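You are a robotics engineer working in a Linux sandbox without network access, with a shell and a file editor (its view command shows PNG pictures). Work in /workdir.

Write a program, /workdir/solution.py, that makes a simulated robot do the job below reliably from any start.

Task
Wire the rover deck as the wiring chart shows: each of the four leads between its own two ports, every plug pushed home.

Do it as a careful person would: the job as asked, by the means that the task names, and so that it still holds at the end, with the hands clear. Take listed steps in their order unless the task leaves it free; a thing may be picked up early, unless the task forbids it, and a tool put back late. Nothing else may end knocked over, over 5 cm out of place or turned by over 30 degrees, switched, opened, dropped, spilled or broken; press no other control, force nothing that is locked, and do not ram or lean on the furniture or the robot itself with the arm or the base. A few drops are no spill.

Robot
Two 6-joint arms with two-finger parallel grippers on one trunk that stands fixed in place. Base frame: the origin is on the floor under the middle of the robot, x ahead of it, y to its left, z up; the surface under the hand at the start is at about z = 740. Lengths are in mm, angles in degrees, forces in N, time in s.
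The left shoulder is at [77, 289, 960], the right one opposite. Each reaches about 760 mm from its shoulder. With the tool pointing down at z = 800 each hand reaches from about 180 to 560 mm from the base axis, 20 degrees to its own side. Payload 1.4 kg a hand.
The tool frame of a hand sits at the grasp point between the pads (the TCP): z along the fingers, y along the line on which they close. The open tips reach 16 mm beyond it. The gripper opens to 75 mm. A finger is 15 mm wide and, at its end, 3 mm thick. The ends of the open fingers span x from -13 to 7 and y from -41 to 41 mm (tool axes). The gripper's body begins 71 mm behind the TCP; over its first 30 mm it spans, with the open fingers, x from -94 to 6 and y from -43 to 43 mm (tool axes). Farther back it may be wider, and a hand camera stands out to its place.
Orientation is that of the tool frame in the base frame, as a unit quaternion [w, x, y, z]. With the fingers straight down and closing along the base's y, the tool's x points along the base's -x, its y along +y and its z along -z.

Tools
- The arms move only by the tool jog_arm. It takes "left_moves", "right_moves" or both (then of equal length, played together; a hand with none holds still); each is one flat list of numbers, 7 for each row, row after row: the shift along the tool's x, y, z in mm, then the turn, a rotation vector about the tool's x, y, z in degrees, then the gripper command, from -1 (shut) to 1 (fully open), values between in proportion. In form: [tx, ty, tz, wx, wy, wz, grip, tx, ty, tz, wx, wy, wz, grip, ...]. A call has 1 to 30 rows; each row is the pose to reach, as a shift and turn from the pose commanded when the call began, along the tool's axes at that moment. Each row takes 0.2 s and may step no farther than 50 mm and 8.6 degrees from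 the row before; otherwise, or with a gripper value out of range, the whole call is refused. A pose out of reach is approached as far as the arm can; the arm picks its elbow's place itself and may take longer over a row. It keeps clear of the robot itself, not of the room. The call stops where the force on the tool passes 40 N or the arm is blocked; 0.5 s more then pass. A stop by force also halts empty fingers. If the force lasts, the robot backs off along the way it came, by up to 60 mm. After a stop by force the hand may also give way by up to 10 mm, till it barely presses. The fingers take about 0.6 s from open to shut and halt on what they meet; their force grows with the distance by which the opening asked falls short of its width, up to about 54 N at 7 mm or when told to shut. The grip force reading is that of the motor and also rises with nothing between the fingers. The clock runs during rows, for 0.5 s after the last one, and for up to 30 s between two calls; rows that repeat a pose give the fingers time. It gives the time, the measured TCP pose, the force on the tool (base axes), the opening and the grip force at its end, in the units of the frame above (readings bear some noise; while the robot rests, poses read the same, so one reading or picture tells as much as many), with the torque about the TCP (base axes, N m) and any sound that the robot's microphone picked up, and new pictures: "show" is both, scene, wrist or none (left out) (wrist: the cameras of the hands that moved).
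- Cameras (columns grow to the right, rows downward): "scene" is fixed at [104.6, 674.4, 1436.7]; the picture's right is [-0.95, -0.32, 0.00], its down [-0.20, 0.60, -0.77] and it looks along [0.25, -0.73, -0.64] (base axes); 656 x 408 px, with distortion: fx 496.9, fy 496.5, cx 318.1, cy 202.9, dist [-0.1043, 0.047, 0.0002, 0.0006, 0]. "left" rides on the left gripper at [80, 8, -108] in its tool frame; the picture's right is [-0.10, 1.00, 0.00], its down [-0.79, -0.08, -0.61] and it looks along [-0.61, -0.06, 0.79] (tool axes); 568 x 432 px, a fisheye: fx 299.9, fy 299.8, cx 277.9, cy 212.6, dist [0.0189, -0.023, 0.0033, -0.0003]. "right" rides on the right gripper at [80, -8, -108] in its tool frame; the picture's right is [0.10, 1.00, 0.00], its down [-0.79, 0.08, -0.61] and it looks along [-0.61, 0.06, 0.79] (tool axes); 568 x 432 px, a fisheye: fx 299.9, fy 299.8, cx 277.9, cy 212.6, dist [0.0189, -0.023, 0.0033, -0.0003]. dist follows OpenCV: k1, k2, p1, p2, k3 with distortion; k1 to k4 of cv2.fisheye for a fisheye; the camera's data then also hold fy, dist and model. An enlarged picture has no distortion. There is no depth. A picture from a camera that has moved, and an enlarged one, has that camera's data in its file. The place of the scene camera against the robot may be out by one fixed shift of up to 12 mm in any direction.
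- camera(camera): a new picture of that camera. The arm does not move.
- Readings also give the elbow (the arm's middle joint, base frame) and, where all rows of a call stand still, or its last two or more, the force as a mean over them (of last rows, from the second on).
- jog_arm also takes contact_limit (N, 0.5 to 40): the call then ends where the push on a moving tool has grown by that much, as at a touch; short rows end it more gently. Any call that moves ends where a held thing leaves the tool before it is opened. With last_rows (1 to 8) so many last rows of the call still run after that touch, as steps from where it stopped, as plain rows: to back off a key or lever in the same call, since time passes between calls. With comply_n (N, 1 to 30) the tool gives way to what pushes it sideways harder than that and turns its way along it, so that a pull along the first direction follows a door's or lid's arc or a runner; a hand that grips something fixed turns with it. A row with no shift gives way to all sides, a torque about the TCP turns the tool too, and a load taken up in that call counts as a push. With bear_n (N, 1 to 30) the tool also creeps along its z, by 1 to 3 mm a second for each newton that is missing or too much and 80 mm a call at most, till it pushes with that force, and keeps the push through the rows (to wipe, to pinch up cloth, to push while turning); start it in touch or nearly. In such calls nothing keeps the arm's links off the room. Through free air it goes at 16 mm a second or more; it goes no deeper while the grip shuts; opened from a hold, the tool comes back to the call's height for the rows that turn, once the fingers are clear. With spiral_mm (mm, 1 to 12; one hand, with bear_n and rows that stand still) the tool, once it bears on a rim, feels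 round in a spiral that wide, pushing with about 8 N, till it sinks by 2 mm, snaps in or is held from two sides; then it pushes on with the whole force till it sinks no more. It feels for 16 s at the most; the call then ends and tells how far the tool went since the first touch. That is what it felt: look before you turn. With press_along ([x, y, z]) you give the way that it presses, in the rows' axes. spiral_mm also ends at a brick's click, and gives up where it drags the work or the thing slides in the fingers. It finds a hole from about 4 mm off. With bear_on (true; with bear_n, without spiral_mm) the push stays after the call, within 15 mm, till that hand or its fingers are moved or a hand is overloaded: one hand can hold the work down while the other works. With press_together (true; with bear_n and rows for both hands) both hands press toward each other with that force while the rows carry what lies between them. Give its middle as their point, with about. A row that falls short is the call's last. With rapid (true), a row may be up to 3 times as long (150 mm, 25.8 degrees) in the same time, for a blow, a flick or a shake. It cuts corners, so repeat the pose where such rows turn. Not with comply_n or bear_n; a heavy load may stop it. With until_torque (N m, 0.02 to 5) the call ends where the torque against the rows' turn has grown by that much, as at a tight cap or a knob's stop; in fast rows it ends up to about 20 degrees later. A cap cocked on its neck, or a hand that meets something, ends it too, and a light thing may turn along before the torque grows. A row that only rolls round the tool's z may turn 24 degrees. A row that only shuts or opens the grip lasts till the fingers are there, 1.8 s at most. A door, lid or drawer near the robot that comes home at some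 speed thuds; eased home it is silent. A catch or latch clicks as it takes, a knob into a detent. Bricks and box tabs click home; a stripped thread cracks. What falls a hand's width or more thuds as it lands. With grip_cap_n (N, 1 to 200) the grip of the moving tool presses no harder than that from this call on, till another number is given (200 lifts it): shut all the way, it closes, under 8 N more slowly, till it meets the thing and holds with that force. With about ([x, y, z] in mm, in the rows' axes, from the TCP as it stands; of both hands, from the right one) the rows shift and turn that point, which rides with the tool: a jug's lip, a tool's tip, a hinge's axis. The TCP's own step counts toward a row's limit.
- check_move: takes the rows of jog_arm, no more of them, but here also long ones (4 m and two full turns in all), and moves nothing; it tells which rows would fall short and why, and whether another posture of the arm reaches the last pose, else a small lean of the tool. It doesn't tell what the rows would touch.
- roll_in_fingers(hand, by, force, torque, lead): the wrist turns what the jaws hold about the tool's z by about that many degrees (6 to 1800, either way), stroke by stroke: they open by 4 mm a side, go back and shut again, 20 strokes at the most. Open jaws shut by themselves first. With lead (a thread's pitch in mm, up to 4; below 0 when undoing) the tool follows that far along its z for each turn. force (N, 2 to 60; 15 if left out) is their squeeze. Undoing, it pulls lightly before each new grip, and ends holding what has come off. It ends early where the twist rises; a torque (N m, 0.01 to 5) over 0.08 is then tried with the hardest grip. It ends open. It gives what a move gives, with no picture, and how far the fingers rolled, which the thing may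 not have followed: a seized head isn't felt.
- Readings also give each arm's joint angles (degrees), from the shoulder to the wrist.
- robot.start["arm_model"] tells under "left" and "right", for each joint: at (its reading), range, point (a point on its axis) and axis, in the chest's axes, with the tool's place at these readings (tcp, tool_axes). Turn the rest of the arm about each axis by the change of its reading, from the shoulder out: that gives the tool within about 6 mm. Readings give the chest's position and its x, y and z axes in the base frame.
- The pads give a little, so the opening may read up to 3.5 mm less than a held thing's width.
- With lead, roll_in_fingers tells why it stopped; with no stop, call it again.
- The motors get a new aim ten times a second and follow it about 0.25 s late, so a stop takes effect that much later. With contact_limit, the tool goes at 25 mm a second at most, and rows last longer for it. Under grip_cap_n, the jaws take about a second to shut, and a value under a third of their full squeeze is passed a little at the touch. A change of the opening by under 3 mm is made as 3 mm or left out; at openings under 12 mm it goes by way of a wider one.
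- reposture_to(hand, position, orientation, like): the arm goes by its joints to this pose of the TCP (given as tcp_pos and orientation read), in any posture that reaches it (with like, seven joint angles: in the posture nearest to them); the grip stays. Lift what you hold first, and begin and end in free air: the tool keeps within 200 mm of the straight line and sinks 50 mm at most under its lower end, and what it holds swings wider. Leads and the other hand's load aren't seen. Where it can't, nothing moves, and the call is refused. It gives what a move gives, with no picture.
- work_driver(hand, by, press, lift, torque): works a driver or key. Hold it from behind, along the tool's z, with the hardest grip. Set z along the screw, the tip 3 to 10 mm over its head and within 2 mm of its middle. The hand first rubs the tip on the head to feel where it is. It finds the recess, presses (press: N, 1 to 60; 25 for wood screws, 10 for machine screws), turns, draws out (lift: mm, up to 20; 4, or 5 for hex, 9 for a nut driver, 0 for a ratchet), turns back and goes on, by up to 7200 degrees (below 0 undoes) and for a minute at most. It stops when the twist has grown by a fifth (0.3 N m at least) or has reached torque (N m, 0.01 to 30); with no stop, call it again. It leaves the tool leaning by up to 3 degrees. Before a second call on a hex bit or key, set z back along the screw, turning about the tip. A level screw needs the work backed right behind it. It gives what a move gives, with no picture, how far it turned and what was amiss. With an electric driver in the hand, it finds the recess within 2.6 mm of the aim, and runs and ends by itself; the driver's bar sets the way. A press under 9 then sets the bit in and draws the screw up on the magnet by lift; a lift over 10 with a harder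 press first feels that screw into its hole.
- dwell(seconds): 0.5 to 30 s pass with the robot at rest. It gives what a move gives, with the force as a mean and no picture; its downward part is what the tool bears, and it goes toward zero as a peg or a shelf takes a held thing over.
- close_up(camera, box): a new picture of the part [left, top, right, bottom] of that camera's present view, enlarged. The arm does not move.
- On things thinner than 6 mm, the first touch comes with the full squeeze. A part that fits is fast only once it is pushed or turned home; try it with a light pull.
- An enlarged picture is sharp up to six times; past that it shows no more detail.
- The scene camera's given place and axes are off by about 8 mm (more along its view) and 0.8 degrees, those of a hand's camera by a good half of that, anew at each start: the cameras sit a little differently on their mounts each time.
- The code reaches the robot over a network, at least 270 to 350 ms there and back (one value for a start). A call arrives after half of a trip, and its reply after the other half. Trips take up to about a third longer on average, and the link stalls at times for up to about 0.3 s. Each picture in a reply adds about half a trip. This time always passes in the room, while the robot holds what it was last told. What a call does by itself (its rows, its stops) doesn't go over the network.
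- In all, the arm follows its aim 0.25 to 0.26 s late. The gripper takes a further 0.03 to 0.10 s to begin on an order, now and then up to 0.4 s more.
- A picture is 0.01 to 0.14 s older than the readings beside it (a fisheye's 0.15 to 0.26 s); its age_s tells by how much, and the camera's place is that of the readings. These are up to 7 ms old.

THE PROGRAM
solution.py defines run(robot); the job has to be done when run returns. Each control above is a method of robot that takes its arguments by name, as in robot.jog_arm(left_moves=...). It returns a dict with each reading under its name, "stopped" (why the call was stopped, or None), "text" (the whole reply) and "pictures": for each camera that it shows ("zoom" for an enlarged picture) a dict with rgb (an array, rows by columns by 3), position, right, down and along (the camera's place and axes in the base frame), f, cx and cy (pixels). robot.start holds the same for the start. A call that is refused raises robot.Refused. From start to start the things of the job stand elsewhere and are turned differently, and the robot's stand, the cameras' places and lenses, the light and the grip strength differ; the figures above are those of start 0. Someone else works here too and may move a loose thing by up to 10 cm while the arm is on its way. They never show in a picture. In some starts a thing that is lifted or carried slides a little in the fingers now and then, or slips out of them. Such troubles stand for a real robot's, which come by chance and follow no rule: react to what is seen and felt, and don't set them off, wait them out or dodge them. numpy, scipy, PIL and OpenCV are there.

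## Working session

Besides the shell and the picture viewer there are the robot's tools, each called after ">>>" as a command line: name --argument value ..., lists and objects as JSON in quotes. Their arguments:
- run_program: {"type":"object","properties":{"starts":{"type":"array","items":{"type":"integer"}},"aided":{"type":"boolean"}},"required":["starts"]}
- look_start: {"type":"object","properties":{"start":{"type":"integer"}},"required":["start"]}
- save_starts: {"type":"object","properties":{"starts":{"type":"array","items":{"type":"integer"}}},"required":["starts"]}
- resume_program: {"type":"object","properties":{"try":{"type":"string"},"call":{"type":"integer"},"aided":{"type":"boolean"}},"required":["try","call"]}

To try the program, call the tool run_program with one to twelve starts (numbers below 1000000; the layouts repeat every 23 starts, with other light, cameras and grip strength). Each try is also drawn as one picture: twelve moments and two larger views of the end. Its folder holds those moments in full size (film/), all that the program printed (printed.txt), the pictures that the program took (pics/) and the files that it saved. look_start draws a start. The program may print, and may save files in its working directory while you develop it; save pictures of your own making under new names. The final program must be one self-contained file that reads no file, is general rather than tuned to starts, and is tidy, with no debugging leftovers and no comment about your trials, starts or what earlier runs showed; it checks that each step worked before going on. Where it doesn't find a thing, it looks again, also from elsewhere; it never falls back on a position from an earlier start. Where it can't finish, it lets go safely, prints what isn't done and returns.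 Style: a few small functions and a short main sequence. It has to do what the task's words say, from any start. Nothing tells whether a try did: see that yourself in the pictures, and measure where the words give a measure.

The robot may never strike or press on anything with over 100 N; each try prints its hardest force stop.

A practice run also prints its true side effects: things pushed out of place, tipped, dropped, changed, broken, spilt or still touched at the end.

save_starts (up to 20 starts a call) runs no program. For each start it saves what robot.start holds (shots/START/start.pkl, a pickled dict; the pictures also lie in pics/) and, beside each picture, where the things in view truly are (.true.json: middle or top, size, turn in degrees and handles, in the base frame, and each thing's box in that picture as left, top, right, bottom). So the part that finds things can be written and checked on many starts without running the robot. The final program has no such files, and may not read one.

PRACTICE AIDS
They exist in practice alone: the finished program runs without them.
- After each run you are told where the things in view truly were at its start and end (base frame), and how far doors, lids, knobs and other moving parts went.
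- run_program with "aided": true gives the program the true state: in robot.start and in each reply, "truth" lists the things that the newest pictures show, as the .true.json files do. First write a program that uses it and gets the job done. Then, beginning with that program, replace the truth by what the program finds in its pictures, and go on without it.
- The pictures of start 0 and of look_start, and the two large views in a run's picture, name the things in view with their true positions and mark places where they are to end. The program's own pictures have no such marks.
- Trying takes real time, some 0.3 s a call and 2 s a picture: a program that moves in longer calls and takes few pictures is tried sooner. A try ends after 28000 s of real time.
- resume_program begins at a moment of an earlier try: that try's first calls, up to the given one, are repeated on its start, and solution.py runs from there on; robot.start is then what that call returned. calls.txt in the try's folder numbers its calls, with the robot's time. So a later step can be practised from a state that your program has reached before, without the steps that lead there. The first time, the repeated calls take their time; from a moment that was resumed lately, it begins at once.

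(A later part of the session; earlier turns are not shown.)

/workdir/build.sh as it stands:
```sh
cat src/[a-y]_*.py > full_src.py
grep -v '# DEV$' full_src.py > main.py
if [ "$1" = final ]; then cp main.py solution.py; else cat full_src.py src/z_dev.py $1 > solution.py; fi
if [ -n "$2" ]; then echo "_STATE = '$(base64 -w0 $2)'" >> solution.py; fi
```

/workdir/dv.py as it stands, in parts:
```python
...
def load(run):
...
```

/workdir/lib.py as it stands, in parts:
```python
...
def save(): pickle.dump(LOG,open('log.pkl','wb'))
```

>>> save_starts --starts '[320,321,322,323,324,325,326,327,328,329,330,331,332,333,334,335,336,337,338,339]'

```text
shots/320: start.pkl, pics/000_scene.true.json, pics/000_right.true.json, pics/000_left.true.json
shots/321: start.pkl, pics/000_scene.true.json, pics/000_right.true.json, pics/000_left.true.json
shots/322: start.pkl, pics/000_scene.true.json, pics/000_right.true.json, pics/000_left.true.json
shots/323: start.pkl, pics/000_scene.true.json, pics/000_right.true.json, pics/000_left.true.json
shots/324: start.pkl, pics/000_scene.true.json, pics/000_right.true.json, pics/000_left.true.json
shots/325: start.pkl, pics/000_scene.true.json, pics/000_right.true.json, pics/000_left.true.json
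shots/326: start.pkl, pics/000_scene.true.json, pics/000_right.true.json, pics/000_left.true.json
shots/327: start.pkl, pics/000_scene.true.json, pics/000_right.true.json, pics/000_left.true.json
shots/328: start.pkl, pics/000_scene.true.json, pics/000_right.true.json, pics/000_left.true.json
shots/329: start.pkl, pics/000_scene.true.json, pics/000_right.true.json, pics/000_left.true.json
shots/330: start.pkl, pics/000_scene.true.json, pics/000_right.true.json, pics/000_left.true.json
shots/331: start.pkl, pics/000_scene.true.json, pics/000_right.true.json, pics/000_left.true.json
shots/332: start.pkl, pics/000_scene.true.json, pics/000_right.true.json, pics/000_left.true.json
shots/333: start.pkl, pics/000_scene.true.json, pics/000_right.true.json, pics/000_left.true.json
shots/334: start.pkl, pics/000_scene.true.json, pics/000_right.true.json, pics/000_left.true.json
shots/335: start.pkl, pics/000_scene.true.json, pics/000_right.true.json, pics/000_left.true.json
shots/336: start.pkl, pics/000_scene.true.json, pics/000_right.true.json, pics/000_left.true.json
shots/337: start.pkl, pics/000_scene.true.json, pics/000_right.true.json, pics/000_left.true.json
shots/338: start.pkl, pics/000_scene.true.json, pics/000_right.true.json, pics/000_left.true.json
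shots/339: start.pkl, pics/000_scene.true.json, pics/000_right.true.json, pics/000_left.true.json
```

```bash
cd /workdir && python3 - <<'E'
import numpy as np
from PIL import Image
for f,box in (('runs/043_start232/pics/035_zoom.png',(150,250,0,560)),('runs/043_start232/pics/000_right.png',(0,432,0,568)),('runs/043_start232/pics/000_left.png',(0,432,0,568))):
    a=np.asarray(Image.open(f).convert('RGB'),np.float32)
    if 'zoom' in f: a=np.vstack([a[300:470,150:430].reshape(-1,3),a[0:140,300:560].reshape(-1,3),a[480:568,260:420].reshape(-1,3)])
    else: a=a.reshape(-1,3)
    print(f)
    for g in range(20,255,15):
        s=a[np.abs(a[:,1]-g)<3]
        if len(s)>30: print(g,len(s),np.median(s,0),(np.median(s,0)/g).round(2))
E
```

```text
runs/043_start232/pics/035_zoom.png
20 57 [39. 21.  8.] [1.95 1.05 0.4 ]
35 226 [52. 35. 23.] [1.49 1.   0.66]
50 644 [72. 51. 35.] [1.44 1.02 0.7 ]
65 357 [85. 65. 52.] [1.31 1.   0.8 ]
80 192 [105.  80.  64.] [1.31 1.   0.8 ]
95 528 [123.  96.  77.] [1.29 1.01 0.81]
110 2919 [141. 110.  90.] [1.28 1.   0.82]
125 926 [157. 125.  77.] [1.26 1.   0.62]
140 836 [188. 140. 102.] [1.34 1.   0.73]
155 1273 [209. 155. 113.] [1.35 1.   0.73]
170 2235 [227. 170. 124.] [1.34 1.   0.73]
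185 7001 [246. 186. 141.] [1.33 1.01 0.76]
200 10989 [255. 200. 153.] [1.28 1.   0.76]
215 1447 [255. 214. 170.] [1.19 1.   0.79]
runs/043_start232/pics/000_right.png
20 498 [32. 20. 13.] [1.6  1.   0.65]
35 2544 [50. 35. 26.] [1.43 1.   0.74]
50 5336 [69. 51. 40.] [1.38 1.02 0.8 ]
65 7384 [87. 65. 52.] [1.34 1.   0.8 ]
80 7075 [105.  80.  65.] [1.31 1.   0.81]
95 9326 [123.  95.  77.] [1.29 1.   0.81]
110 4123 [142. 110.  86.] [1.29 1.   0.78]
125 3068 [160. 125.  98.] [1.28 1.   0.78]
140 2889 [179. 140. 110.] [1.28 1.   0.79]
155 2125 [198. 155. 121.] [1.28 1.   0.78]
170 1987 [217. 170. 133.] [1.28 1.   0.78]
185 3125 [236. 185. 147.] [1.28 1.   0.79]
200 2711 [253. 200. 156.] [1.26 1.   0.78]
215 3486 [255. 215. 165.] [1.19 1.   0.77]
230 8103 [255. 230. 178.] [1.11 1.   0.77]
245 21122 [255. 245. 197.] [1.04 1.   0.8 ]
runs/043_start232/pics/000_left.png
20 668 [21. 20. 18.] [1.05 1.   0.9 ]
35 1489 [36. 35. 32.] [1.03 1.   0.91]
50 5922 [51. 50. 46.] [1.02 1.   0.92]
65 7016 [66. 65. 60.] [1.02 1.   0.92]
80 5386 [80. 80. 76.] [1.   1.   0.95]
95 4055 [94. 95. 89.] [0.99 1.   0.94]
110 3962 [108. 110. 105.] [0.98 1.   0.95]
125 2424 [124. 125. 117.] [0.99 1.   0.94]
140 1649 [140. 140. 129.] [1.   1.   0.92]
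155 1669 [156. 155. 142.] [1.01 1.   0.92]
170 3583 [169. 170. 155.] [0.99 1.   0.91]
185 4147 [181. 185. 173.] [0.98 1.   0.94]
200 3771 [203. 200. 178.] [1.02 1.   0.89]
215 6490 [219. 215. 191.] [1.02 1.   0.89]
230 16011 [230. 230. 210.] [1.   1.   0.91]
245 16005 [242. 245. 228.] [0.99 1.   0.93]
```

>>> save_starts --starts '[340,341,342,343,344,345,346,347,348,349,350,351,352,353,354,355,356,357,358,359]'

```text
shots/340: start.pkl, pics/000_scene.true.json, pics/000_right.true.json, pics/000_left.true.json
shots/341: start.pkl, pics/000_scene.true.json, pics/000_right.true.json, pics/000_left.true.json
shots/342: start.pkl, pics/000_scene.true.json, pics/000_right.true.json, pics/000_left.true.json
shots/343: start.pkl, pics/000_scene.true.json, pics/000_right.true.json, pics/000_left.true.json
shots/344: start.pkl, pics/000_scene.true.json, pics/000_right.true.json, pics/000_left.true.json
shots/345: start.pkl, pics/000_scene.true.json, pics/000_right.true.json, pics/000_left.true.json
shots/346: start.pkl, pics/000_scene.true.json, pics/000_right.true.json, pics/000_left.true.json
shots/347: start.pkl, pics/000_scene.true.json, pics/000_right.true.json, pics/000_left.true.json
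shots/348: start.pkl, pics/000_scene.true.json, pics/000_right.true.json, pics/000_left.true.json
shots/349: start.pkl, pics/000_scene.true.json, pics/000_right.true.json, pics/000_left.true.json
shots/350: start.pkl, pics/000_scene.true.json, pics/000_right.true.json, pics/000_left.true.json
shots/351: start.pkl, pics/000_scene.true.json, pics/000_right.true.json, pics/000_left.true.json
shots/352: start.pkl, pics/000_scene.true.json, pics/000_right.true.json, pics/000_left.true.json
shots/353: start.pkl, pics/000_scene.true.json, pics/000_right.true.json, pics/000_left.true.json
shots/354: start.pkl, pics/000_scene.true.json, pics/000_right.true.json, pics/000_left.true.json
shots/355: start.pkl, pics/000_scene.true.json, pics/000_right.true.json, pics/000_left.true.json
shots/356: start.pkl, pics/000_scene.true.json, pics/000_right.true.json, pics/000_left.true.json
shots/357: start.pkl, pics/000_scene.true.json, pics/000_right.true.json, pics/000_left.true.json
shots/358: start.pkl, pics/000_scene.true.json, pics/000_right.true.json, pics/000_left.true.json
shots/359: start.pkl, pics/000_scene.true.json, pics/000_right.true.json, pics/000_left.true.json
```

>>> save_starts --starts '[360,361,362,363,364,365,366,367,368,369,370,371,372,373,374,375,376,377,378,379]'

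```text
shots/360: start.pkl, pics/000_scene.true.json, pics/000_right.true.json, pics/000_left.true.json
shots/361: start.pkl, pics/000_scene.true.json, pics/000_right.true.json, pics/000_left.true.json
shots/362: start.pkl, pics/000_scene.true.json, pics/000_right.true.json, pics/000_left.true.json
shots/363: start.pkl, pics/000_scene.true.json, pics/000_right.true.json, pics/000_left.true.json
shots/364: start.pkl, pics/000_scene.true.json, pics/000_right.true.json, pics/000_left.true.json
shots/365: start.pkl, pics/000_scene.true.json, pics/000_right.true.json, pics/000_left.true.json
shots/366: start.pkl, pics/000_scene.true.json, pics/000_right.true.json, pics/000_left.true.json
shots/367: start.pkl, pics/000_scene.true.json, pics/000_right.true.json, pics/000_left.true.json
shots/368: start.pkl, pics/000_scene.true.json, pics/000_right.true.json, pics/000_left.true.json
shots/369: start.pkl, pics/000_scene.true.json, pics/000_right.true.json, pics/000_left.true.json
shots/370: start.pkl, pics/000_scene.true.json, pics/000_right.true.json, pics/000_left.true.json
shots/371: start.pkl, pics/000_scene.true.json, pics/000_right.true.json, pics/000_left.true.json
shots/372: start.pkl, pics/000_scene.true.json, pics/000_right.true.json, pics/000_left.true.json
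shots/373: start.pkl, pics/000_scene.true.json, pics/000_right.true.json, pics/000_left.true.json
shots/374: start.pkl, pics/000_scene.true.json, pics/000_right.true.json, pics/000_left.true.json
shots/375: start.pkl, pics/000_scene.true.json, pics/000_right.true.json, pics/000_left.true.json
shots/376: start.pkl, pics/000_scene.true.json, pics/000_right.true.json, pics/000_left.true.json
shots/377: start.pkl, pics/000_scene.true.json, pics/000_right.true.json, pics/000_left.true.json
shots/378: start.pkl, pics/000_scene.true.json, pics/000_right.true.json, pics/000_left.true.json
shots/379: start.pkl, pics/000_scene.true.json, pics/000_right.true.json, pics/000_left.true.json
```

>>> save_starts --starts '[380,381,382,383,384,385,386,387,388,389,390,391,392,393,394,395,396,397,398,399]'

```text
shots/380: start.pkl, pics/000_scene.true.json, pics/000_right.true.json, pics/000_left.true.json
shots/381: start.pkl, pics/000_scene.true.json, pics/000_right.true.json, pics/000_left.true.json
shots/382: start.pkl, pics/000_scene.true.json, pics/000_right.true.json, pics/000_left.true.json
shots/383: start.pkl, pics/000_scene.true.json, pics/000_right.true.json, pics/000_left.true.json
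shots/384: start.pkl, pics/000_scene.true.json, pics/000_right.true.json, pics/000_left.true.json
shots/385: start.pkl, pics/000_scene.true.json, pics/000_right.true.json, pics/000_left.true.json
shots/386: start.pkl, pics/000_scene.true.json, pics/000_right.true.json, pics/000_left.true.json
shots/387: start.pkl, pics/000_scene.true.json, pics/000_right.true.json, pics/000_left.true.json
shots/388: start.pkl, pics/000_scene.true.json, pics/000_right.true.json, pics/000_left.true.json
shots/389: start.pkl, pics/000_scene.true.json, pics/000_right.true.json, pics/000_left.true.json
shots/390: start.pkl, pics/000_scene.true.json, pics/000_right.true.json, pics/000_left.true.json
shots/391: start.pkl, pics/000_scene.true.json, pics/000_right.true.json, pics/000_left.true.json
shots/392: start.pkl, pics/000_scene.true.json, pics/000_right.true.json, pics/000_left.true.json
shots/393: start.pkl, pics/000_scene.true.json, pics/000_right.true.json, pics/000_left.true.json
shots/394: start.pkl, pics/000_scene.true.json, pics/000_right.true.json, pics/000_left.true.json
shots/395: start.pkl, pics/000_scene.true.json, pics/000_right.true.json, pics/000_left.true.json
shots/396: start.pkl, pics/000_scene.true.json, pics/000_right.true.json, pics/000_left.true.json
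shots/397: start.pkl, pics/000_scene.true.json, pics/000_right.true.json, pics/000_left.true.json
shots/398: start.pkl, pics/000_scene.true.json, pics/000_right.true.json, pics/000_left.true.json
shots/399: start.pkl, pics/000_scene.true.json, pics/000_right.true.json, pics/000_left.true.json
```

>>> save_starts --starts '[400,401,402,403,404,405,406,407,408,409,410,411,412,413,414,415,416,417,418,419]'

```text
shots/400: start.pkl, pics/000_scene.true.json, pics/000_right.true.json, pics/000_left.true.json
shots/401: start.pkl, pics/000_scene.true.json, pics/000_right.true.json, pics/000_left.true.json
shots/402: start.pkl, pics/000_scene.true.json, pics/000_right.true.json, pics/000_left.true.json
shots/403: start.pkl, pics/000_scene.true.json, pics/000_right.true.json, pics/000_left.true.json
shots/404: start.pkl, pics/000_scene.true.json, pics/000_right.true.json, pics/000_left.true.json
shots/405: start.pkl, pics/000_scene.true.json, pics/000_right.true.json, pics/000_left.true.json
shots/406: start.pkl, pics/000_scene.true.json, pics/000_right.true.json, pics/000_left.true.json
shots/407: start.pkl, pics/000_scene.true.json, pics/000_right.true.json, pics/000_left.true.json
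shots/408: start.pkl, pics/000_scene.true.json, pics/000_right.true.json, pics/000_left.true.json
shots/409: start.pkl, pics/000_scene.true.json, pics/000_right.true.json, pics/000_left.true.json
shots/410: start.pkl, pics/000_scene.true.json, pics/000_right.true.json, pics/000_left.true.json
shots/411: start.pkl, pics/000_scene.true.json, pics/000_right.true.json, pics/000_left.true.json
shots/412: start.pkl, pics/000_scene.true.json, pics/000_right.true.json, pics/000_left.true.json
shots/413: start.pkl, pics/000_scene.true.json, pics/000_right.true.json, pics/000_left.true.json
shots/414: start.pkl, pics/000_scene.true.json, pics/000_right.true.json, pics/000_left.true.json
shots/415: start.pkl, pics/000_scene.true.json, pics/000_right.true.json, pics/000_left.true.json
shots/416: start.pkl, pics/000_scene.true.json, pics/000_right.true.json, pics/000_left.true.json
shots/417: start.pkl, pics/000_scene.true.json, pics/000_right.true.json, pics/000_left.true.json
shots/418: start.pkl, pics/000_scene.true.json, pics/000_right.true.json, pics/000_left.true.json
shots/419: start.pkl, pics/000_scene.true.json, pics/000_right.true.json, pics/000_left.true.json
```

>>> save_starts --starts '[420,421,422,423,424,425,426,427,428,429,430,431,432,433,434,435,436,437,438,439]'

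```text
shots/420: start.pkl, pics/000_scene.true.json, pics/000_right.true.json, pics/000_left.true.json
shots/421: start.pkl, pics/000_scene.true.json, pics/000_right.true.json, pics/000_left.true.json
shots/422: start.pkl, pics/000_scene.true.json, pics/000_right.true.json, pics/000_left.true.json
shots/423: start.pkl, pics/000_scene.true.json, pics/000_right.true.json, pics/000_left.true.json
shots/424: start.pkl, pics/000_scene.true.json, pics/000_right.true.json, pics/000_left.true.json
shots/425: start.pkl, pics/000_scene.true.json, pics/000_right.true.json, pics/000_left.true.json
shots/426: start.pkl, pics/000_scene.true.json, pics/000_right.true.json, pics/000_left.true.json
shots/427: start.pkl, pics/000_scene.true.json, pics/000_right.true.json, pics/000_left.true.json
shots/428: start.pkl, pics/000_scene.true.json, pics/000_right.true.json, pics/000_left.true.json
shots/429: start.pkl, pics/000_scene.true.json, pics/000_right.true.json, pics/000_left.true.json
shots/430: start.pkl, pics/000_scene.true.json, pics/000_right.true.json, pics/000_left.true.json
shots/431: start.pkl, pics/000_scene.true.json, pics/000_right.true.json, pics/000_left.true.json
shots/432: start.pkl, pics/000_scene.true.json, pics/000_right.true.json, pics/000_left.true.json
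shots/433: start.pkl, pics/000_scene.true.json, pics/000_right.true.json, pics/000_left.true.json
shots/434: start.pkl, pics/000_scene.true.json, pics/000_right.true.json, pics/000_left.true.json
shots/435: start.pkl, pics/000_scene.true.json, pics/000_right.true.json, pics/000_left.true.json
shots/436: start.pkl, pics/000_scene.true.json, pics/000_right.true.json, pics/000_left.true.json
shots/437: start.pkl, pics/000_scene.true.json, pics/000_right.true.json, pics/000_left.true.json
shots/438: start.pkl, pics/000_scene.true.json, pics/000_right.true.json, pics/000_left.true.json
shots/439: start.pkl, pics/000_scene.true.json, pics/000_right.true.json, pics/000_left.true.json
```

```bash
cd /workdir && cat > t41.py <<'E'
import glob, os, re, numpy as np, cv2
from PIL import Image
seen={}
for d in sorted(glob.glob('runs/04*_start*'))+sorted(glob.glob('shots/*')):
    s=int(re.search(r'(\d+)$',d).group(1))
    for side in ('left','right'):
        f=f'{d}/pics/000_{side}.png'
        if os.path.exists(f): seen[s,side]=f
K,D=[],[]
for k,f in sorted(seen.items()):
    a=np.asarray(Image.open(f).convert('RGB'),np.float32)
    t=np.median(a[100:260,180:380].reshape(-1,3),0); g=a[-90:-10,200:360].mean((0,1))
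    grey=a.mean(2); patch=grey[-90:-10,200:360]
    noise=np.median(np.abs(patch-cv2.GaussianBlur(patch,(0,0),1.2)))
    gr=np.hypot(cv2.Sobel(grey,-1,1,0),cv2.Sobel(grey,-1,0,1)); gb=cv2.GaussianBlur(grey,(0,0),1.5); gr2=np.hypot(cv2.Sobel(gb,-1,1,0),cv2.Sobel(gb,-1,0,1))
    sharp=np.percentile(gr[60:330,100:470],99)/np.percentile(gr2[60:330,100:470],99)
    K.append(k); D.append((t[1],g[1],g[0]/g[1],g[2]/g[1],noise,sharp,(a[100:260,180:380].max(2)>252).mean()))
D=np.array(D); np.set_printoptions(suppress=True,linewidth=150)
print(len(K)); print(np.percentile(D,[0,1,5,50,95,99,100],axis=0).round(2))
for c,name in enumerate('table grip r/g b/g noise sharp clip'.split()):
    o=np.argsort(D[:,c]); print(name,' '.join(f'{K[i][0]}{K[i][1][0]}:{D[i,c]:.2f}' for i in [*o[:6],*o[-7:]]))
E
python3 t41.py
```

```text
420
[[ 73.    35.1    0.9    0.83   0.6    1.33   0.  ]
 [ 92.76  41.76   0.92   0.89   0.67   1.37   0.  ]
 [142.    48.85   0.94   0.9    0.85   1.41   0.  ]
 [188.    62.57   1.     0.96   1.32   1.66   0.  ]
 [227.    82.36   1.07   1.02   2.     1.92   0.33]
 [250.62  93.35   1.1    1.04   2.15   2.     0.57]
 [254.   103.55   1.31   1.07   2.37   2.31   0.62]]
table 427r:73.00 404r:79.00 381r:80.00 312r:83.00 390r:92.00 82r:96.00 376l:243.00 318r:249.00 69r:251.00 341r:252.00 307l:253.00 344l:254.00 409r:254.00
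grip 330r:35.10 412l:36.78 314r:37.61 367r:40.80 368l:41.71 220l:41.96 438l:92.43 69r:93.01 307l:93.43 2r:96.68 222l:96.83 90l:97.86 117r:103.55
r/g 19r:0.90 368l:0.91 88l:0.91 369l:0.92 395l:0.92 434r:0.93 346l:1.10 305r:1.10 431r:1.10 396l:1.11 437l:1.12 357r:1.12 232r:1.31
b/g 232r:0.83 214r:0.86 357r:0.87 244r:0.87 342l:0.89 305r:0.89 74l:1.04 321l:1.04 348l:1.04 13l:1.06 314l:1.06 358l:1.06 404l:1.07
noise 312l:0.60 234r:0.61 385r:0.62 80r:0.65 18r:0.66 214l:0.69 377l:2.15 391l:2.15 307r:2.15 334l:2.15 320l:2.16 348l:2.17 424l:2.37
sharp 14l:1.33 127l:1.34 229l:1.36 119l:1.37 406r:1.37 321l:1.38 0l:1.98 313l:1.99 78l:2.00 222l:2.02 216l:2.05 340l:2.09 423l:2.31
clip 0l:0.00 439l:0.00 17l:0.00 17r:0.00 18l:0.00 18r:0.00 69r:0.52 344l:0.56 318r:0.57 307l:0.57 341r:0.58 409r:0.60 232r:0.62
```

```bash
cd /workdir && python3 - <<'E'
from PIL import Image, ImageDraw
ks='427r 404r 330r 412l 314r 344l 409r 307l 341r 318r 424l 357r'.split()
M=Image.new('RGB',(4*400,3*304))
for i,k in enumerate(ks):
    im=Image.open(f"shots/{k[:-1]}/pics/000_{'left' if k[-1]=='l' else 'right'}.png").convert('RGB').resize((400,304))
    ImageDraw.Draw(im).text((5,5),k,fill=(255,0,255))
    M.paste(im,(400*(i%4),304*(i//4)))
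M.save('v/ext.png')
E
```

```text
(no output)
```

View /workdir/v/ext.png

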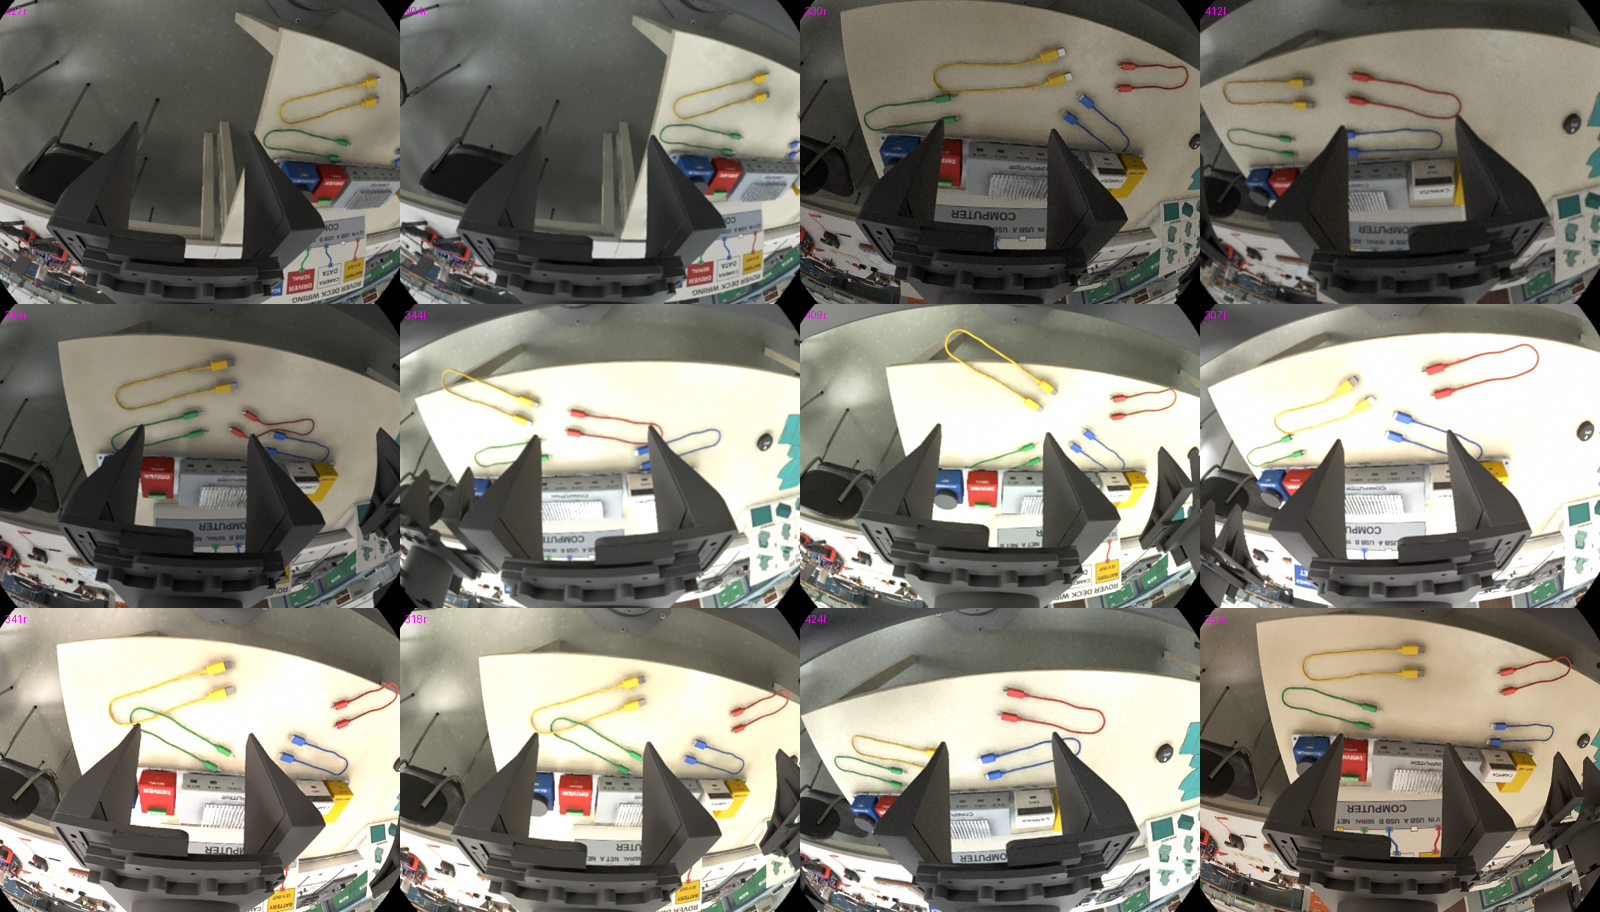

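```bash
cd /workdir && cat pv.py; cat sub.py; cat src/z_dev.py | head -80; cat full.py; ls runs/043_start234/pics | grep -c png; cat runs/043_start234/pics/$(ls runs/043_start234/pics | grep json | sed -n 60p)
```

```text
# usage: pv.py RUN size call call ... : shows the pictures of these calls, upright
from dv import *
st,rec=load(sys.argv[1]); S=int(sys.argv[2]); ims=[]
for n in map(int,sys.argv[3:]):
    while not rec[n-1][2]['pictures']: n-=1
    for p in rec[n-1][2]['pictures'].values():
        im=cv2.imread(p['file'])[::-1,::-1]; im=cv2.resize(im,None,fx=S/im.shape[1],fy=S/im.shape[1],interpolation=cv2.INTER_AREA); cv2.putText(im,str(n),(4,16),0,0.5,(255,0,255),1); ims.append(im)
mont(ims,'v/m.png',cols=min(len(ims),max(1,1300//S)))
def sub(p,*pairs):
    s=open(p).read()
    for a,b in pairs:
        assert a in s,(p,a); s=s.replace(a,b)
    open(p,'w').write(s)


# ======================= development harness
import pickle as _pk, time as _time, traceback as _tb
np.set_printoptions(precision=2, suppress=True, linewidth=220)
_REC = []
def log(*a):
    with open('log.txt', 'a') as f: print(len(_REC), *a, file=f)
class _Rec:
    def __init__(s, robot): s.r = robot; s.start = robot.start; s.Refused = robot.Refused; s.npic = 0
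    def __getattr__(s, name):
        def call(**kw):
            t = _time.time()
            r = getattr(s.r, name)(**kw)
            c = dict(r); c['pictures'] = {k: {a: b for a, b in p.items() if a != 'rgb'} for k, p in r.get('pictures', {}).items()}
            _REC.append((name, kw, c, _time.time() - t))
            if r.get('stopped') or 'heard' in r.get('text', '') or 'short' in r.get('text', ''): log('REPLY', r.get('stopped'), [l for l in r['text'].split('\n') if 'heard' in l or 'short' in l])
            return r
        return call
def harness(f):
    def run(robot):
        t = _time.time()
        try: f(_Rec(robot))
        except Exception: log(_tb.format_exc()); raise
        finally:
            log('real time', _time.time() - t, 'cpu', _time.process_time(), {n: (sum(r[0] == n for r in _REC), round(sum(r[3] for r in _REC if r[0] == n))) for n in {r[0] for r in _REC}})
            _pk.dump(_FITS, open('fits.pkl', 'wb')); st = dict(robot.start); _pk.dump((st, _REC), open('rec.pkl', 'wb'))
    return run

import base64 as _b64, copy as _copy
def checkpoint(name, arms, extra=None):
    out = []
    for A in arms:
        d = dict(A.__dict__); d.pop('robot'); l = dict(d.pop('lens').__dict__); l['rgb'] = l['rgb'].shape; d['_lens'] = l; out.append(d)
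    _pk.dump((out, extra), open(f'cp_{name}.pkl', 'wb')); log('CHECKPOINT', name)
def restore(robot):
    ds, extra = _pk.loads(_b64.b64decode(_STATE)); arms = []
    for d in ds:
        A = Arm.__new__(Arm); l = d.pop('_lens'); A.__dict__.update(d); A.robot = robot; A.anchored = None
        A.lens = View.__new__(View); l['rgb'] = np.zeros(l['rgb'], np.float32); A.lens.__dict__.update(l); arms.append(A)
    return arms, extra

_FITS = []
_fit_plug = fit_plug
def fit_plug(view, colour, guess, slack, *a, **k):
    out = _fit_plug(view, colour, guess, slack, *a, **k); _FITS.append((len(_REC) - 1, view.camera.copy(), colour, guess, slack, out)); return out
_run = run
@harness
def run(robot):
    _run(robot)
    robot.jog_arm(left_moves=[0,0,0,0,0,0,0],show='both')
245
{"position": [309.8, -225.3, 904.2], "right": [-0.0345, 0.9991, -0.0264], "down": [0.4565, 0.0391, 0.8888], "along": [0.889, 0.0186, -0.4574], "f": 508.5, "cx": 283.6, "cy": 394.2, "age_s": 0.211}
```

View /workdir/runs/043_start234/film.png

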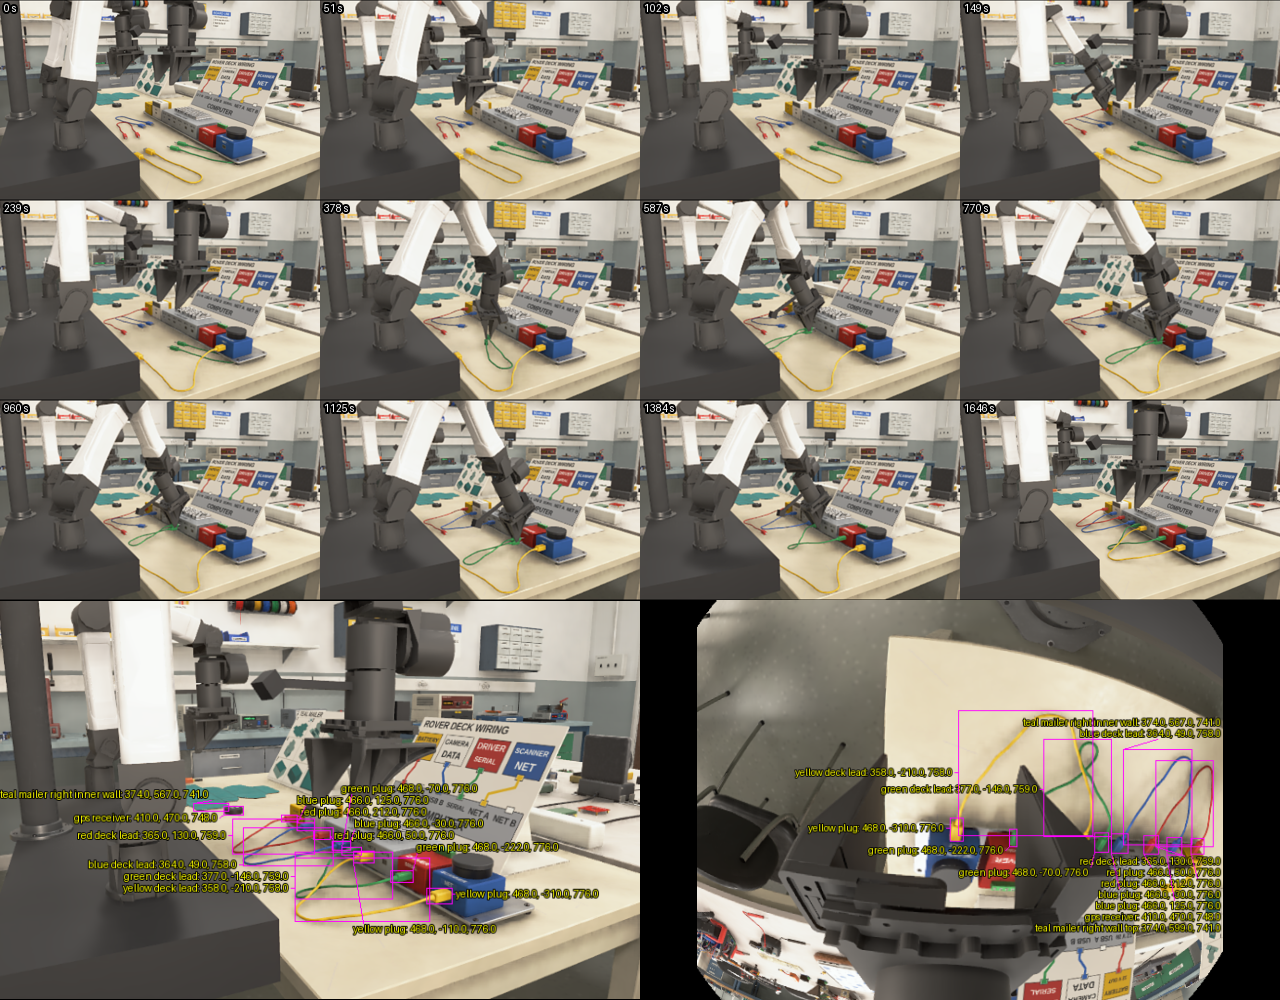

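```bash
cd /workdir && python3 - <<'E'
import glob, json, numpy as np, re
fs=sorted(glob.glob('runs/043_start234/pics/*.json'),key=lambda f:int(re.search(r'/(\d+)_',f).group(1)))
calls=[l.split() for l in open('runs/043_start234/calls.txt') if 'close_up' in l or 'camera' in l]
fs=[f for f in fs if '/000_' not in f]
print(len(fs),len(calls))
for f,c in zip(fs,calls):
    if 330<float(c[1])<720:
        j=json.load(open(f)); print(f.split('/')[-1][:-5],c[0],c[1],np.round(j['position']),j['f'])
E
```

```text
242 242
617_zoom 155 334.5 [ 365. -229.  950.] 487.3
111_zoom 156 335.2 [ 344. -310.  837.] 1094.1
539_zoom 157 335.7 [ 264.  193. 1032.] 1591.2
448_zoom 160 341.7 [306. -72. 892.] 489.5
213_zoom 164 347.5 [ 316. -228.  858.] 538.2
192_zoom 166 350.3 [ 255. -286. 1030.] 2118.9
015_zoom 170 357.6 [206. -39. 942.] 770.5
273_zoom 173 366.4 [310. -73. 836.] 542.6
631_zoom 176 370.4 [ 263. -140.  817.] 1318.8
590_zoom 183 389.1 [ 323. -225.  846.] 543.3
754_zoom 185 392.2 [296. 134. 841.] 1317.5
332_left 187 395.2 [ 262.  192. 1033.] 299.9
210_zoom 189 398.4 [ 310. -225.  904.] 508.5
535_right 190 399.0 [ 284. -128. 1030.] 299.9
807_zoom 192 403.4 [364. -72. 954.] 481.6
040_zoom 195 410.9 [279. -74. 892.] 595.7
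650_zoom 196 411.5 [ 364. -229.  954.] 482.1
043_zoom 199 418.5 [ 319. -210.  903.] 602.0
787_zoom 202 427.3 [325.  62. 841.] 544.7
343_zoom 204 430.4 [ 256. -156.  848.] 1324.3
353_zoom 207 437.4 [ 315. -224.  846.] 540.3
333_zoom 209 444.9 [ 262.  192. 1033.] 1381.9
191_right 211 448.0 [ 255. -286. 1030.] 299.9
555_zoom 212 448.7 [ 308. -228.  895.] 492.6
474_zoom 216 459.0 [321. -75. 838.] 543.3
543_zoom 220 466.3 [388. -89. 969.] 894.7
126_zoom 222 469.4 [ 310. -317.  831.] 503.9
099_right 226 477.4 [ 254. -284. 1028.] 299.9
383_zoom 228 484.2 [ 317. -227.  851.] 540.1
405_zoom 231 488.6 [364. -72. 954.] 481.6
688_right 235 502.3 [ 284. -127. 1030.] 299.9
055_zoom 237 505.6 [ 260.  192. 1036.] 1361.2
640_zoom 241 518.9 [ 310. -227.  831.] 543.3
597_zoom 243 522.2 [ 326. -228.  848.] 539.4
442_zoom 247 535.6 [ 287. -199.  826.] 1321.5
143_zoom 249 538.9 [ 265.  189. 1035.] 2118.9
782_zoom 253 552.2 [346.  66. 863.] 1502.8
699_zoom 255 555.5 [ 224. -213.  968.] 906.8
105_zoom 259 569.1 [ 301. -180.  971.] 892.2
767_left 261 572.3 [ 266.  193. 1033.] 299.9
154_zoom 265 585.7 [389. 220. 801.] 1328.5
244_right 273 607.2 [ 184. -113. 1031.] 299.9
657_zoom 275 609.2 [ 256. -288. 1027.] 2118.9
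415_left 277 612.4 [ 265.  191. 1031.] 299.9
137_zoom 279 615.6 [ 364. -317.  954.] 466.5
510_zoom 280 616.3 [291. 168. 820.] 1318.8
010_zoom 282 620.6 [225. 118. 994.] 663.9
225_zoom 285 628.4 [ 362. -229.  949.] 493.7
304_zoom 286 629.0 [324. -76. 841.] 541.7
325_right 290 637.6 [ 254. -288. 1027.] 299.9
202_zoom 294 644.9 [ 435. -294.  836.] 1325.7
164_zoom 296 648.0 [314. 137. 822.] 543.8
008_zoom 300 655.6 [208. 156. 995.] 663.9
577_zoom 302 658.2 [ 313. -224.  842.] 542.6
395_zoom 305 662.6 [ 330. -227.  857.] 542.1
030_zoom 310 677.6 [ 206. -158.  996.] 664.6
497_left 312 680.9 [ 264.  191. 1035.] 299.9
604_zoom 317 695.9 [ 324. -227.  846.] 544.7
530_zoom 319 699.1 [364. -36. 955.] 479.7
800_zoom 324 714.2 [ 362. -316.  954.] 472.1
533_zoom 326 717.5 [ 257. -286. 1029.] 1894.7
```

```bash
cd /workdir && python3 - <<'E'
import glob, json, numpy as np, os
from PIL import Image, ImageDraw
fs=sorted(glob.glob('runs/043_start234/pics/*.json'),key=lambda f:int(os.path.basename(f).split('_')[0]))
calls=[l.split() for l in open('runs/043_start234/calls.txt') if 'close_up' in l or 'camera' in l]
fs=[f for f in fs if '/000_' not in f]
sel=[]
for f,c in zip(fs,calls):
    j=json.load(open(f))
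    if 330<float(c[1])<720 and j['position'][2]<870 and 500<j['f']<560: sel.append((f,c))
print([c[0] for f,c in sel])
sel=sel[:24]
M=Image.new('RGB',(6*260,4*260))
for i,(f,c) in enumerate(sel):
    im=Image.open(f[:-5]+'.png').convert('RGB').rotate(180).crop((174,174,394,394)).resize((260,260),Image.LANCZOS)
    ImageDraw.Draw(im).text((4,4),f'{c[0]} {c[1]}s',fill=(255,0,255)); M.paste(im,(260*(i%6),260*(i//6)))
M.save('v/g234.png')
E
```

```text
['176', '231', '235', '237', '241', '243', '247', '249', '253', '255', '259', '261', '265', '305', '310', '312', '317', '319', '324', '326']
```

View /workdir/v/g234.png

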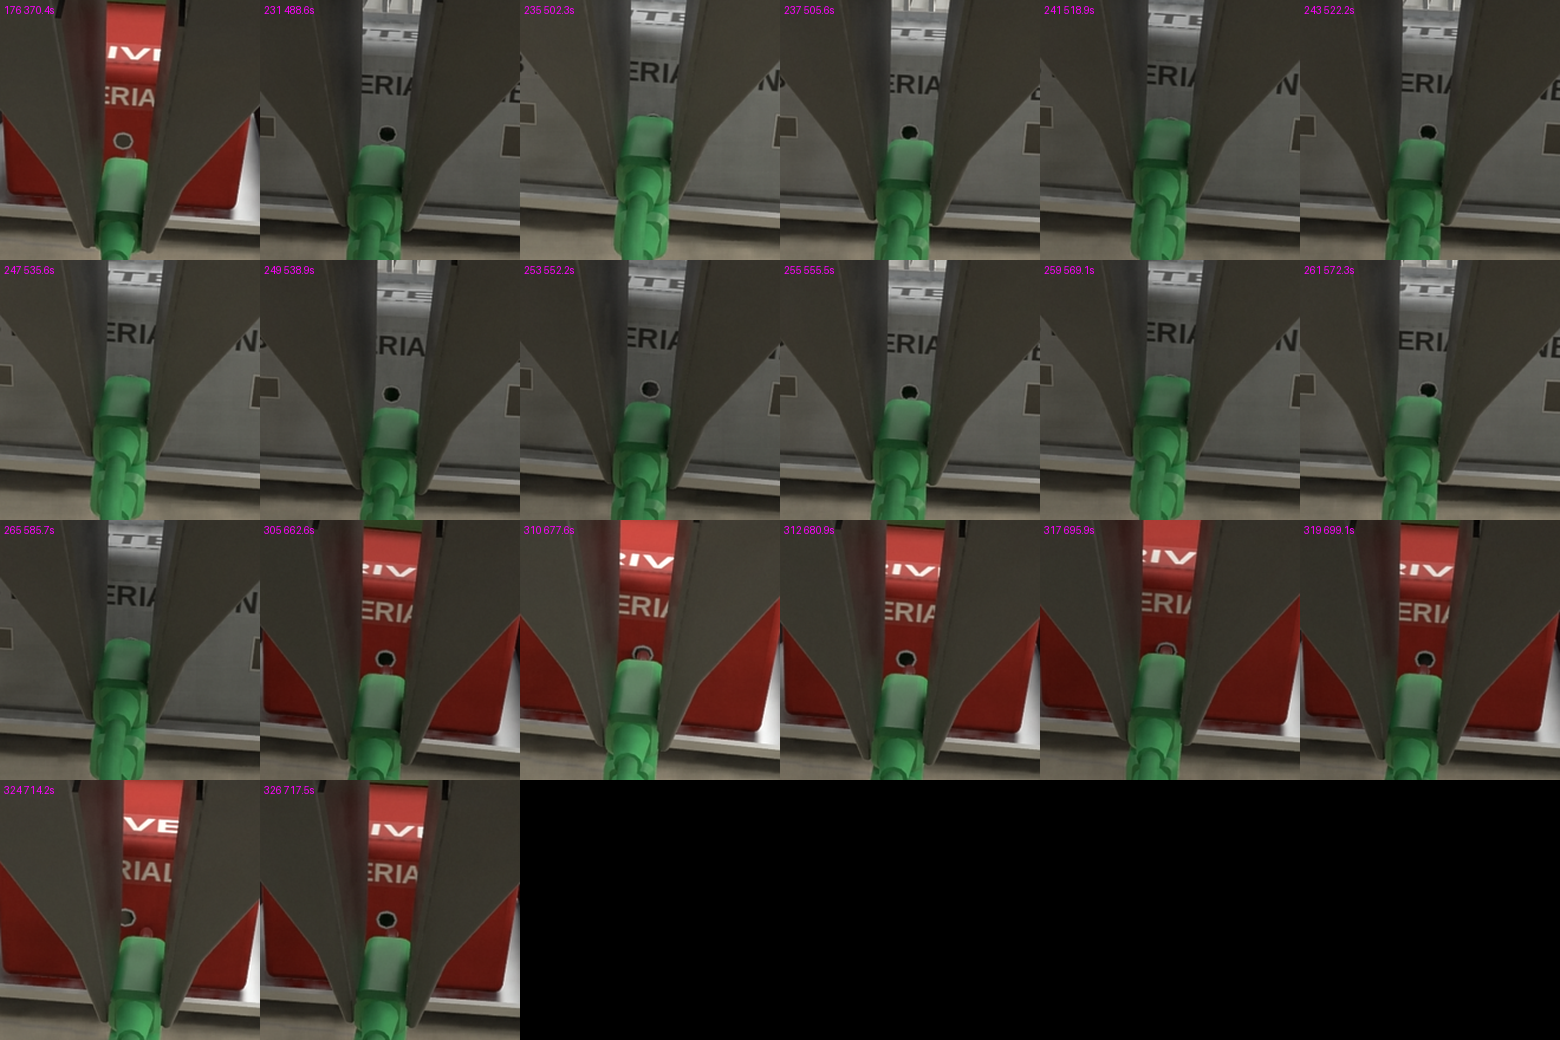

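```bash
cd /workdir && cp solution.py final_042.py && sh build.sh full.py
```

```text
(no output)
```

>>> run_program --starts '[234]' --aided false

```text
start 234: the program ran to its end; ended at 1242 s after 567 calls; force stops 0; side effects: none; picture: runs/051_start234/film.png
truly, at the start (base frame, mm): red deck lead middle [322.0, 87.0, 743.0]; red plug middle [282.0, -17.0, 746.0], turned 171.0 degrees; red plug middle [327.0, -24.0, 746.0], turned 171.0 degrees; blue deck lead middle [369.0, 180.0, 743.0]; blue plug middle [385.0, 69.0, 746.0], turned -162.0 degrees; blue plug middle [428.0, 85.0, 746.0], turned -160.0 degrees; green deck lead middle [456.0, -276.0, 743.0]; green plug middle [382.0, -189.0, 746.0], turned 28.0 degrees; green plug middle [423.0, -167.0, 746.0], turned 28.0 degrees; yellow deck lead middle [316.0, -301.0, 743.0]; yellow plug middle [259.0, -192.0, 747.0], turned 17.0 degrees; yellow plug middle [303.0, -179.0, 747.0], turned 17.0 degrees
truly, at the end (base frame, mm): red deck lead middle [365.0, 130.0, 759.0]; red plug middle [466.0, 50.0, 776.0], turned -89.0 degrees; red plug middle [466.0, 212.0, 776.0], turned -90.0 degrees; blue deck lead middle [364.0, 50.0, 758.0]; blue plug middle [466.0, -30.0, 776.0], turned -90.0 degrees; blue plug middle [466.0, 125.0, 776.0], turned -90.0 degrees; green deck lead middle [364.0, -147.0, 758.0]; green plug middle [468.0, -70.0, 776.0], turned -90.0 degrees; green plug middle [468.0, -222.0, 776.0], turned -90.0 degrees; yellow deck lead middle [358.0, -210.0, 758.0]; yellow plug middle [468.0, -110.0, 776.0], turned -89.0 degrees; yellow plug middle [468.0, -310.0, 776.0], turned -92.0 degrees; gps receiver middle [410.0, 470.0, 748.0], turned -90.0 degrees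; teal mailer right inner wall middle [374.0, 567.0, 741.0], turned to 0.0 degrees (shut 90.0, open 0.0); teal mailer right wall top middle [374.0, 599.0, 741.0], turned to 0.0 degrees (shut 90.0, open 0.0); teal mailer right front ear middle [291.0, 641.0, 741.0], turned to -0.0 degrees (shut 90.0, open 0.0)
truly, parts that move: teal mailer right inner wall turns from 90 (shut) to 0 (open) degrees: 0 at the start, 0 to 0 on the way, 0 at the end; teal mailer right wall top turns from 90 (shut) to 0 (open) degrees: 0 at the start, 0 to 0 on the way, 0 at the end; teal mailer right front ear turns from 90 (shut) to 0 (open) degrees: -0 at the start, -0 to -0 on the way, -0 at the end; teal mailer right outer wall turns from 90 (shut) to 0 (open) degrees: -0 at the start, -0 to -0 on the way, -0 at the end; teal mailer right back ear turns from 90 (shut) to 0 (open) degrees: 0 at the start, 0 to 0 on the way, 0 at the end
Trying again: the green plug sits badly in the fingers
Trying again: the green plug does not enter COMPUTER: SERIAL
```

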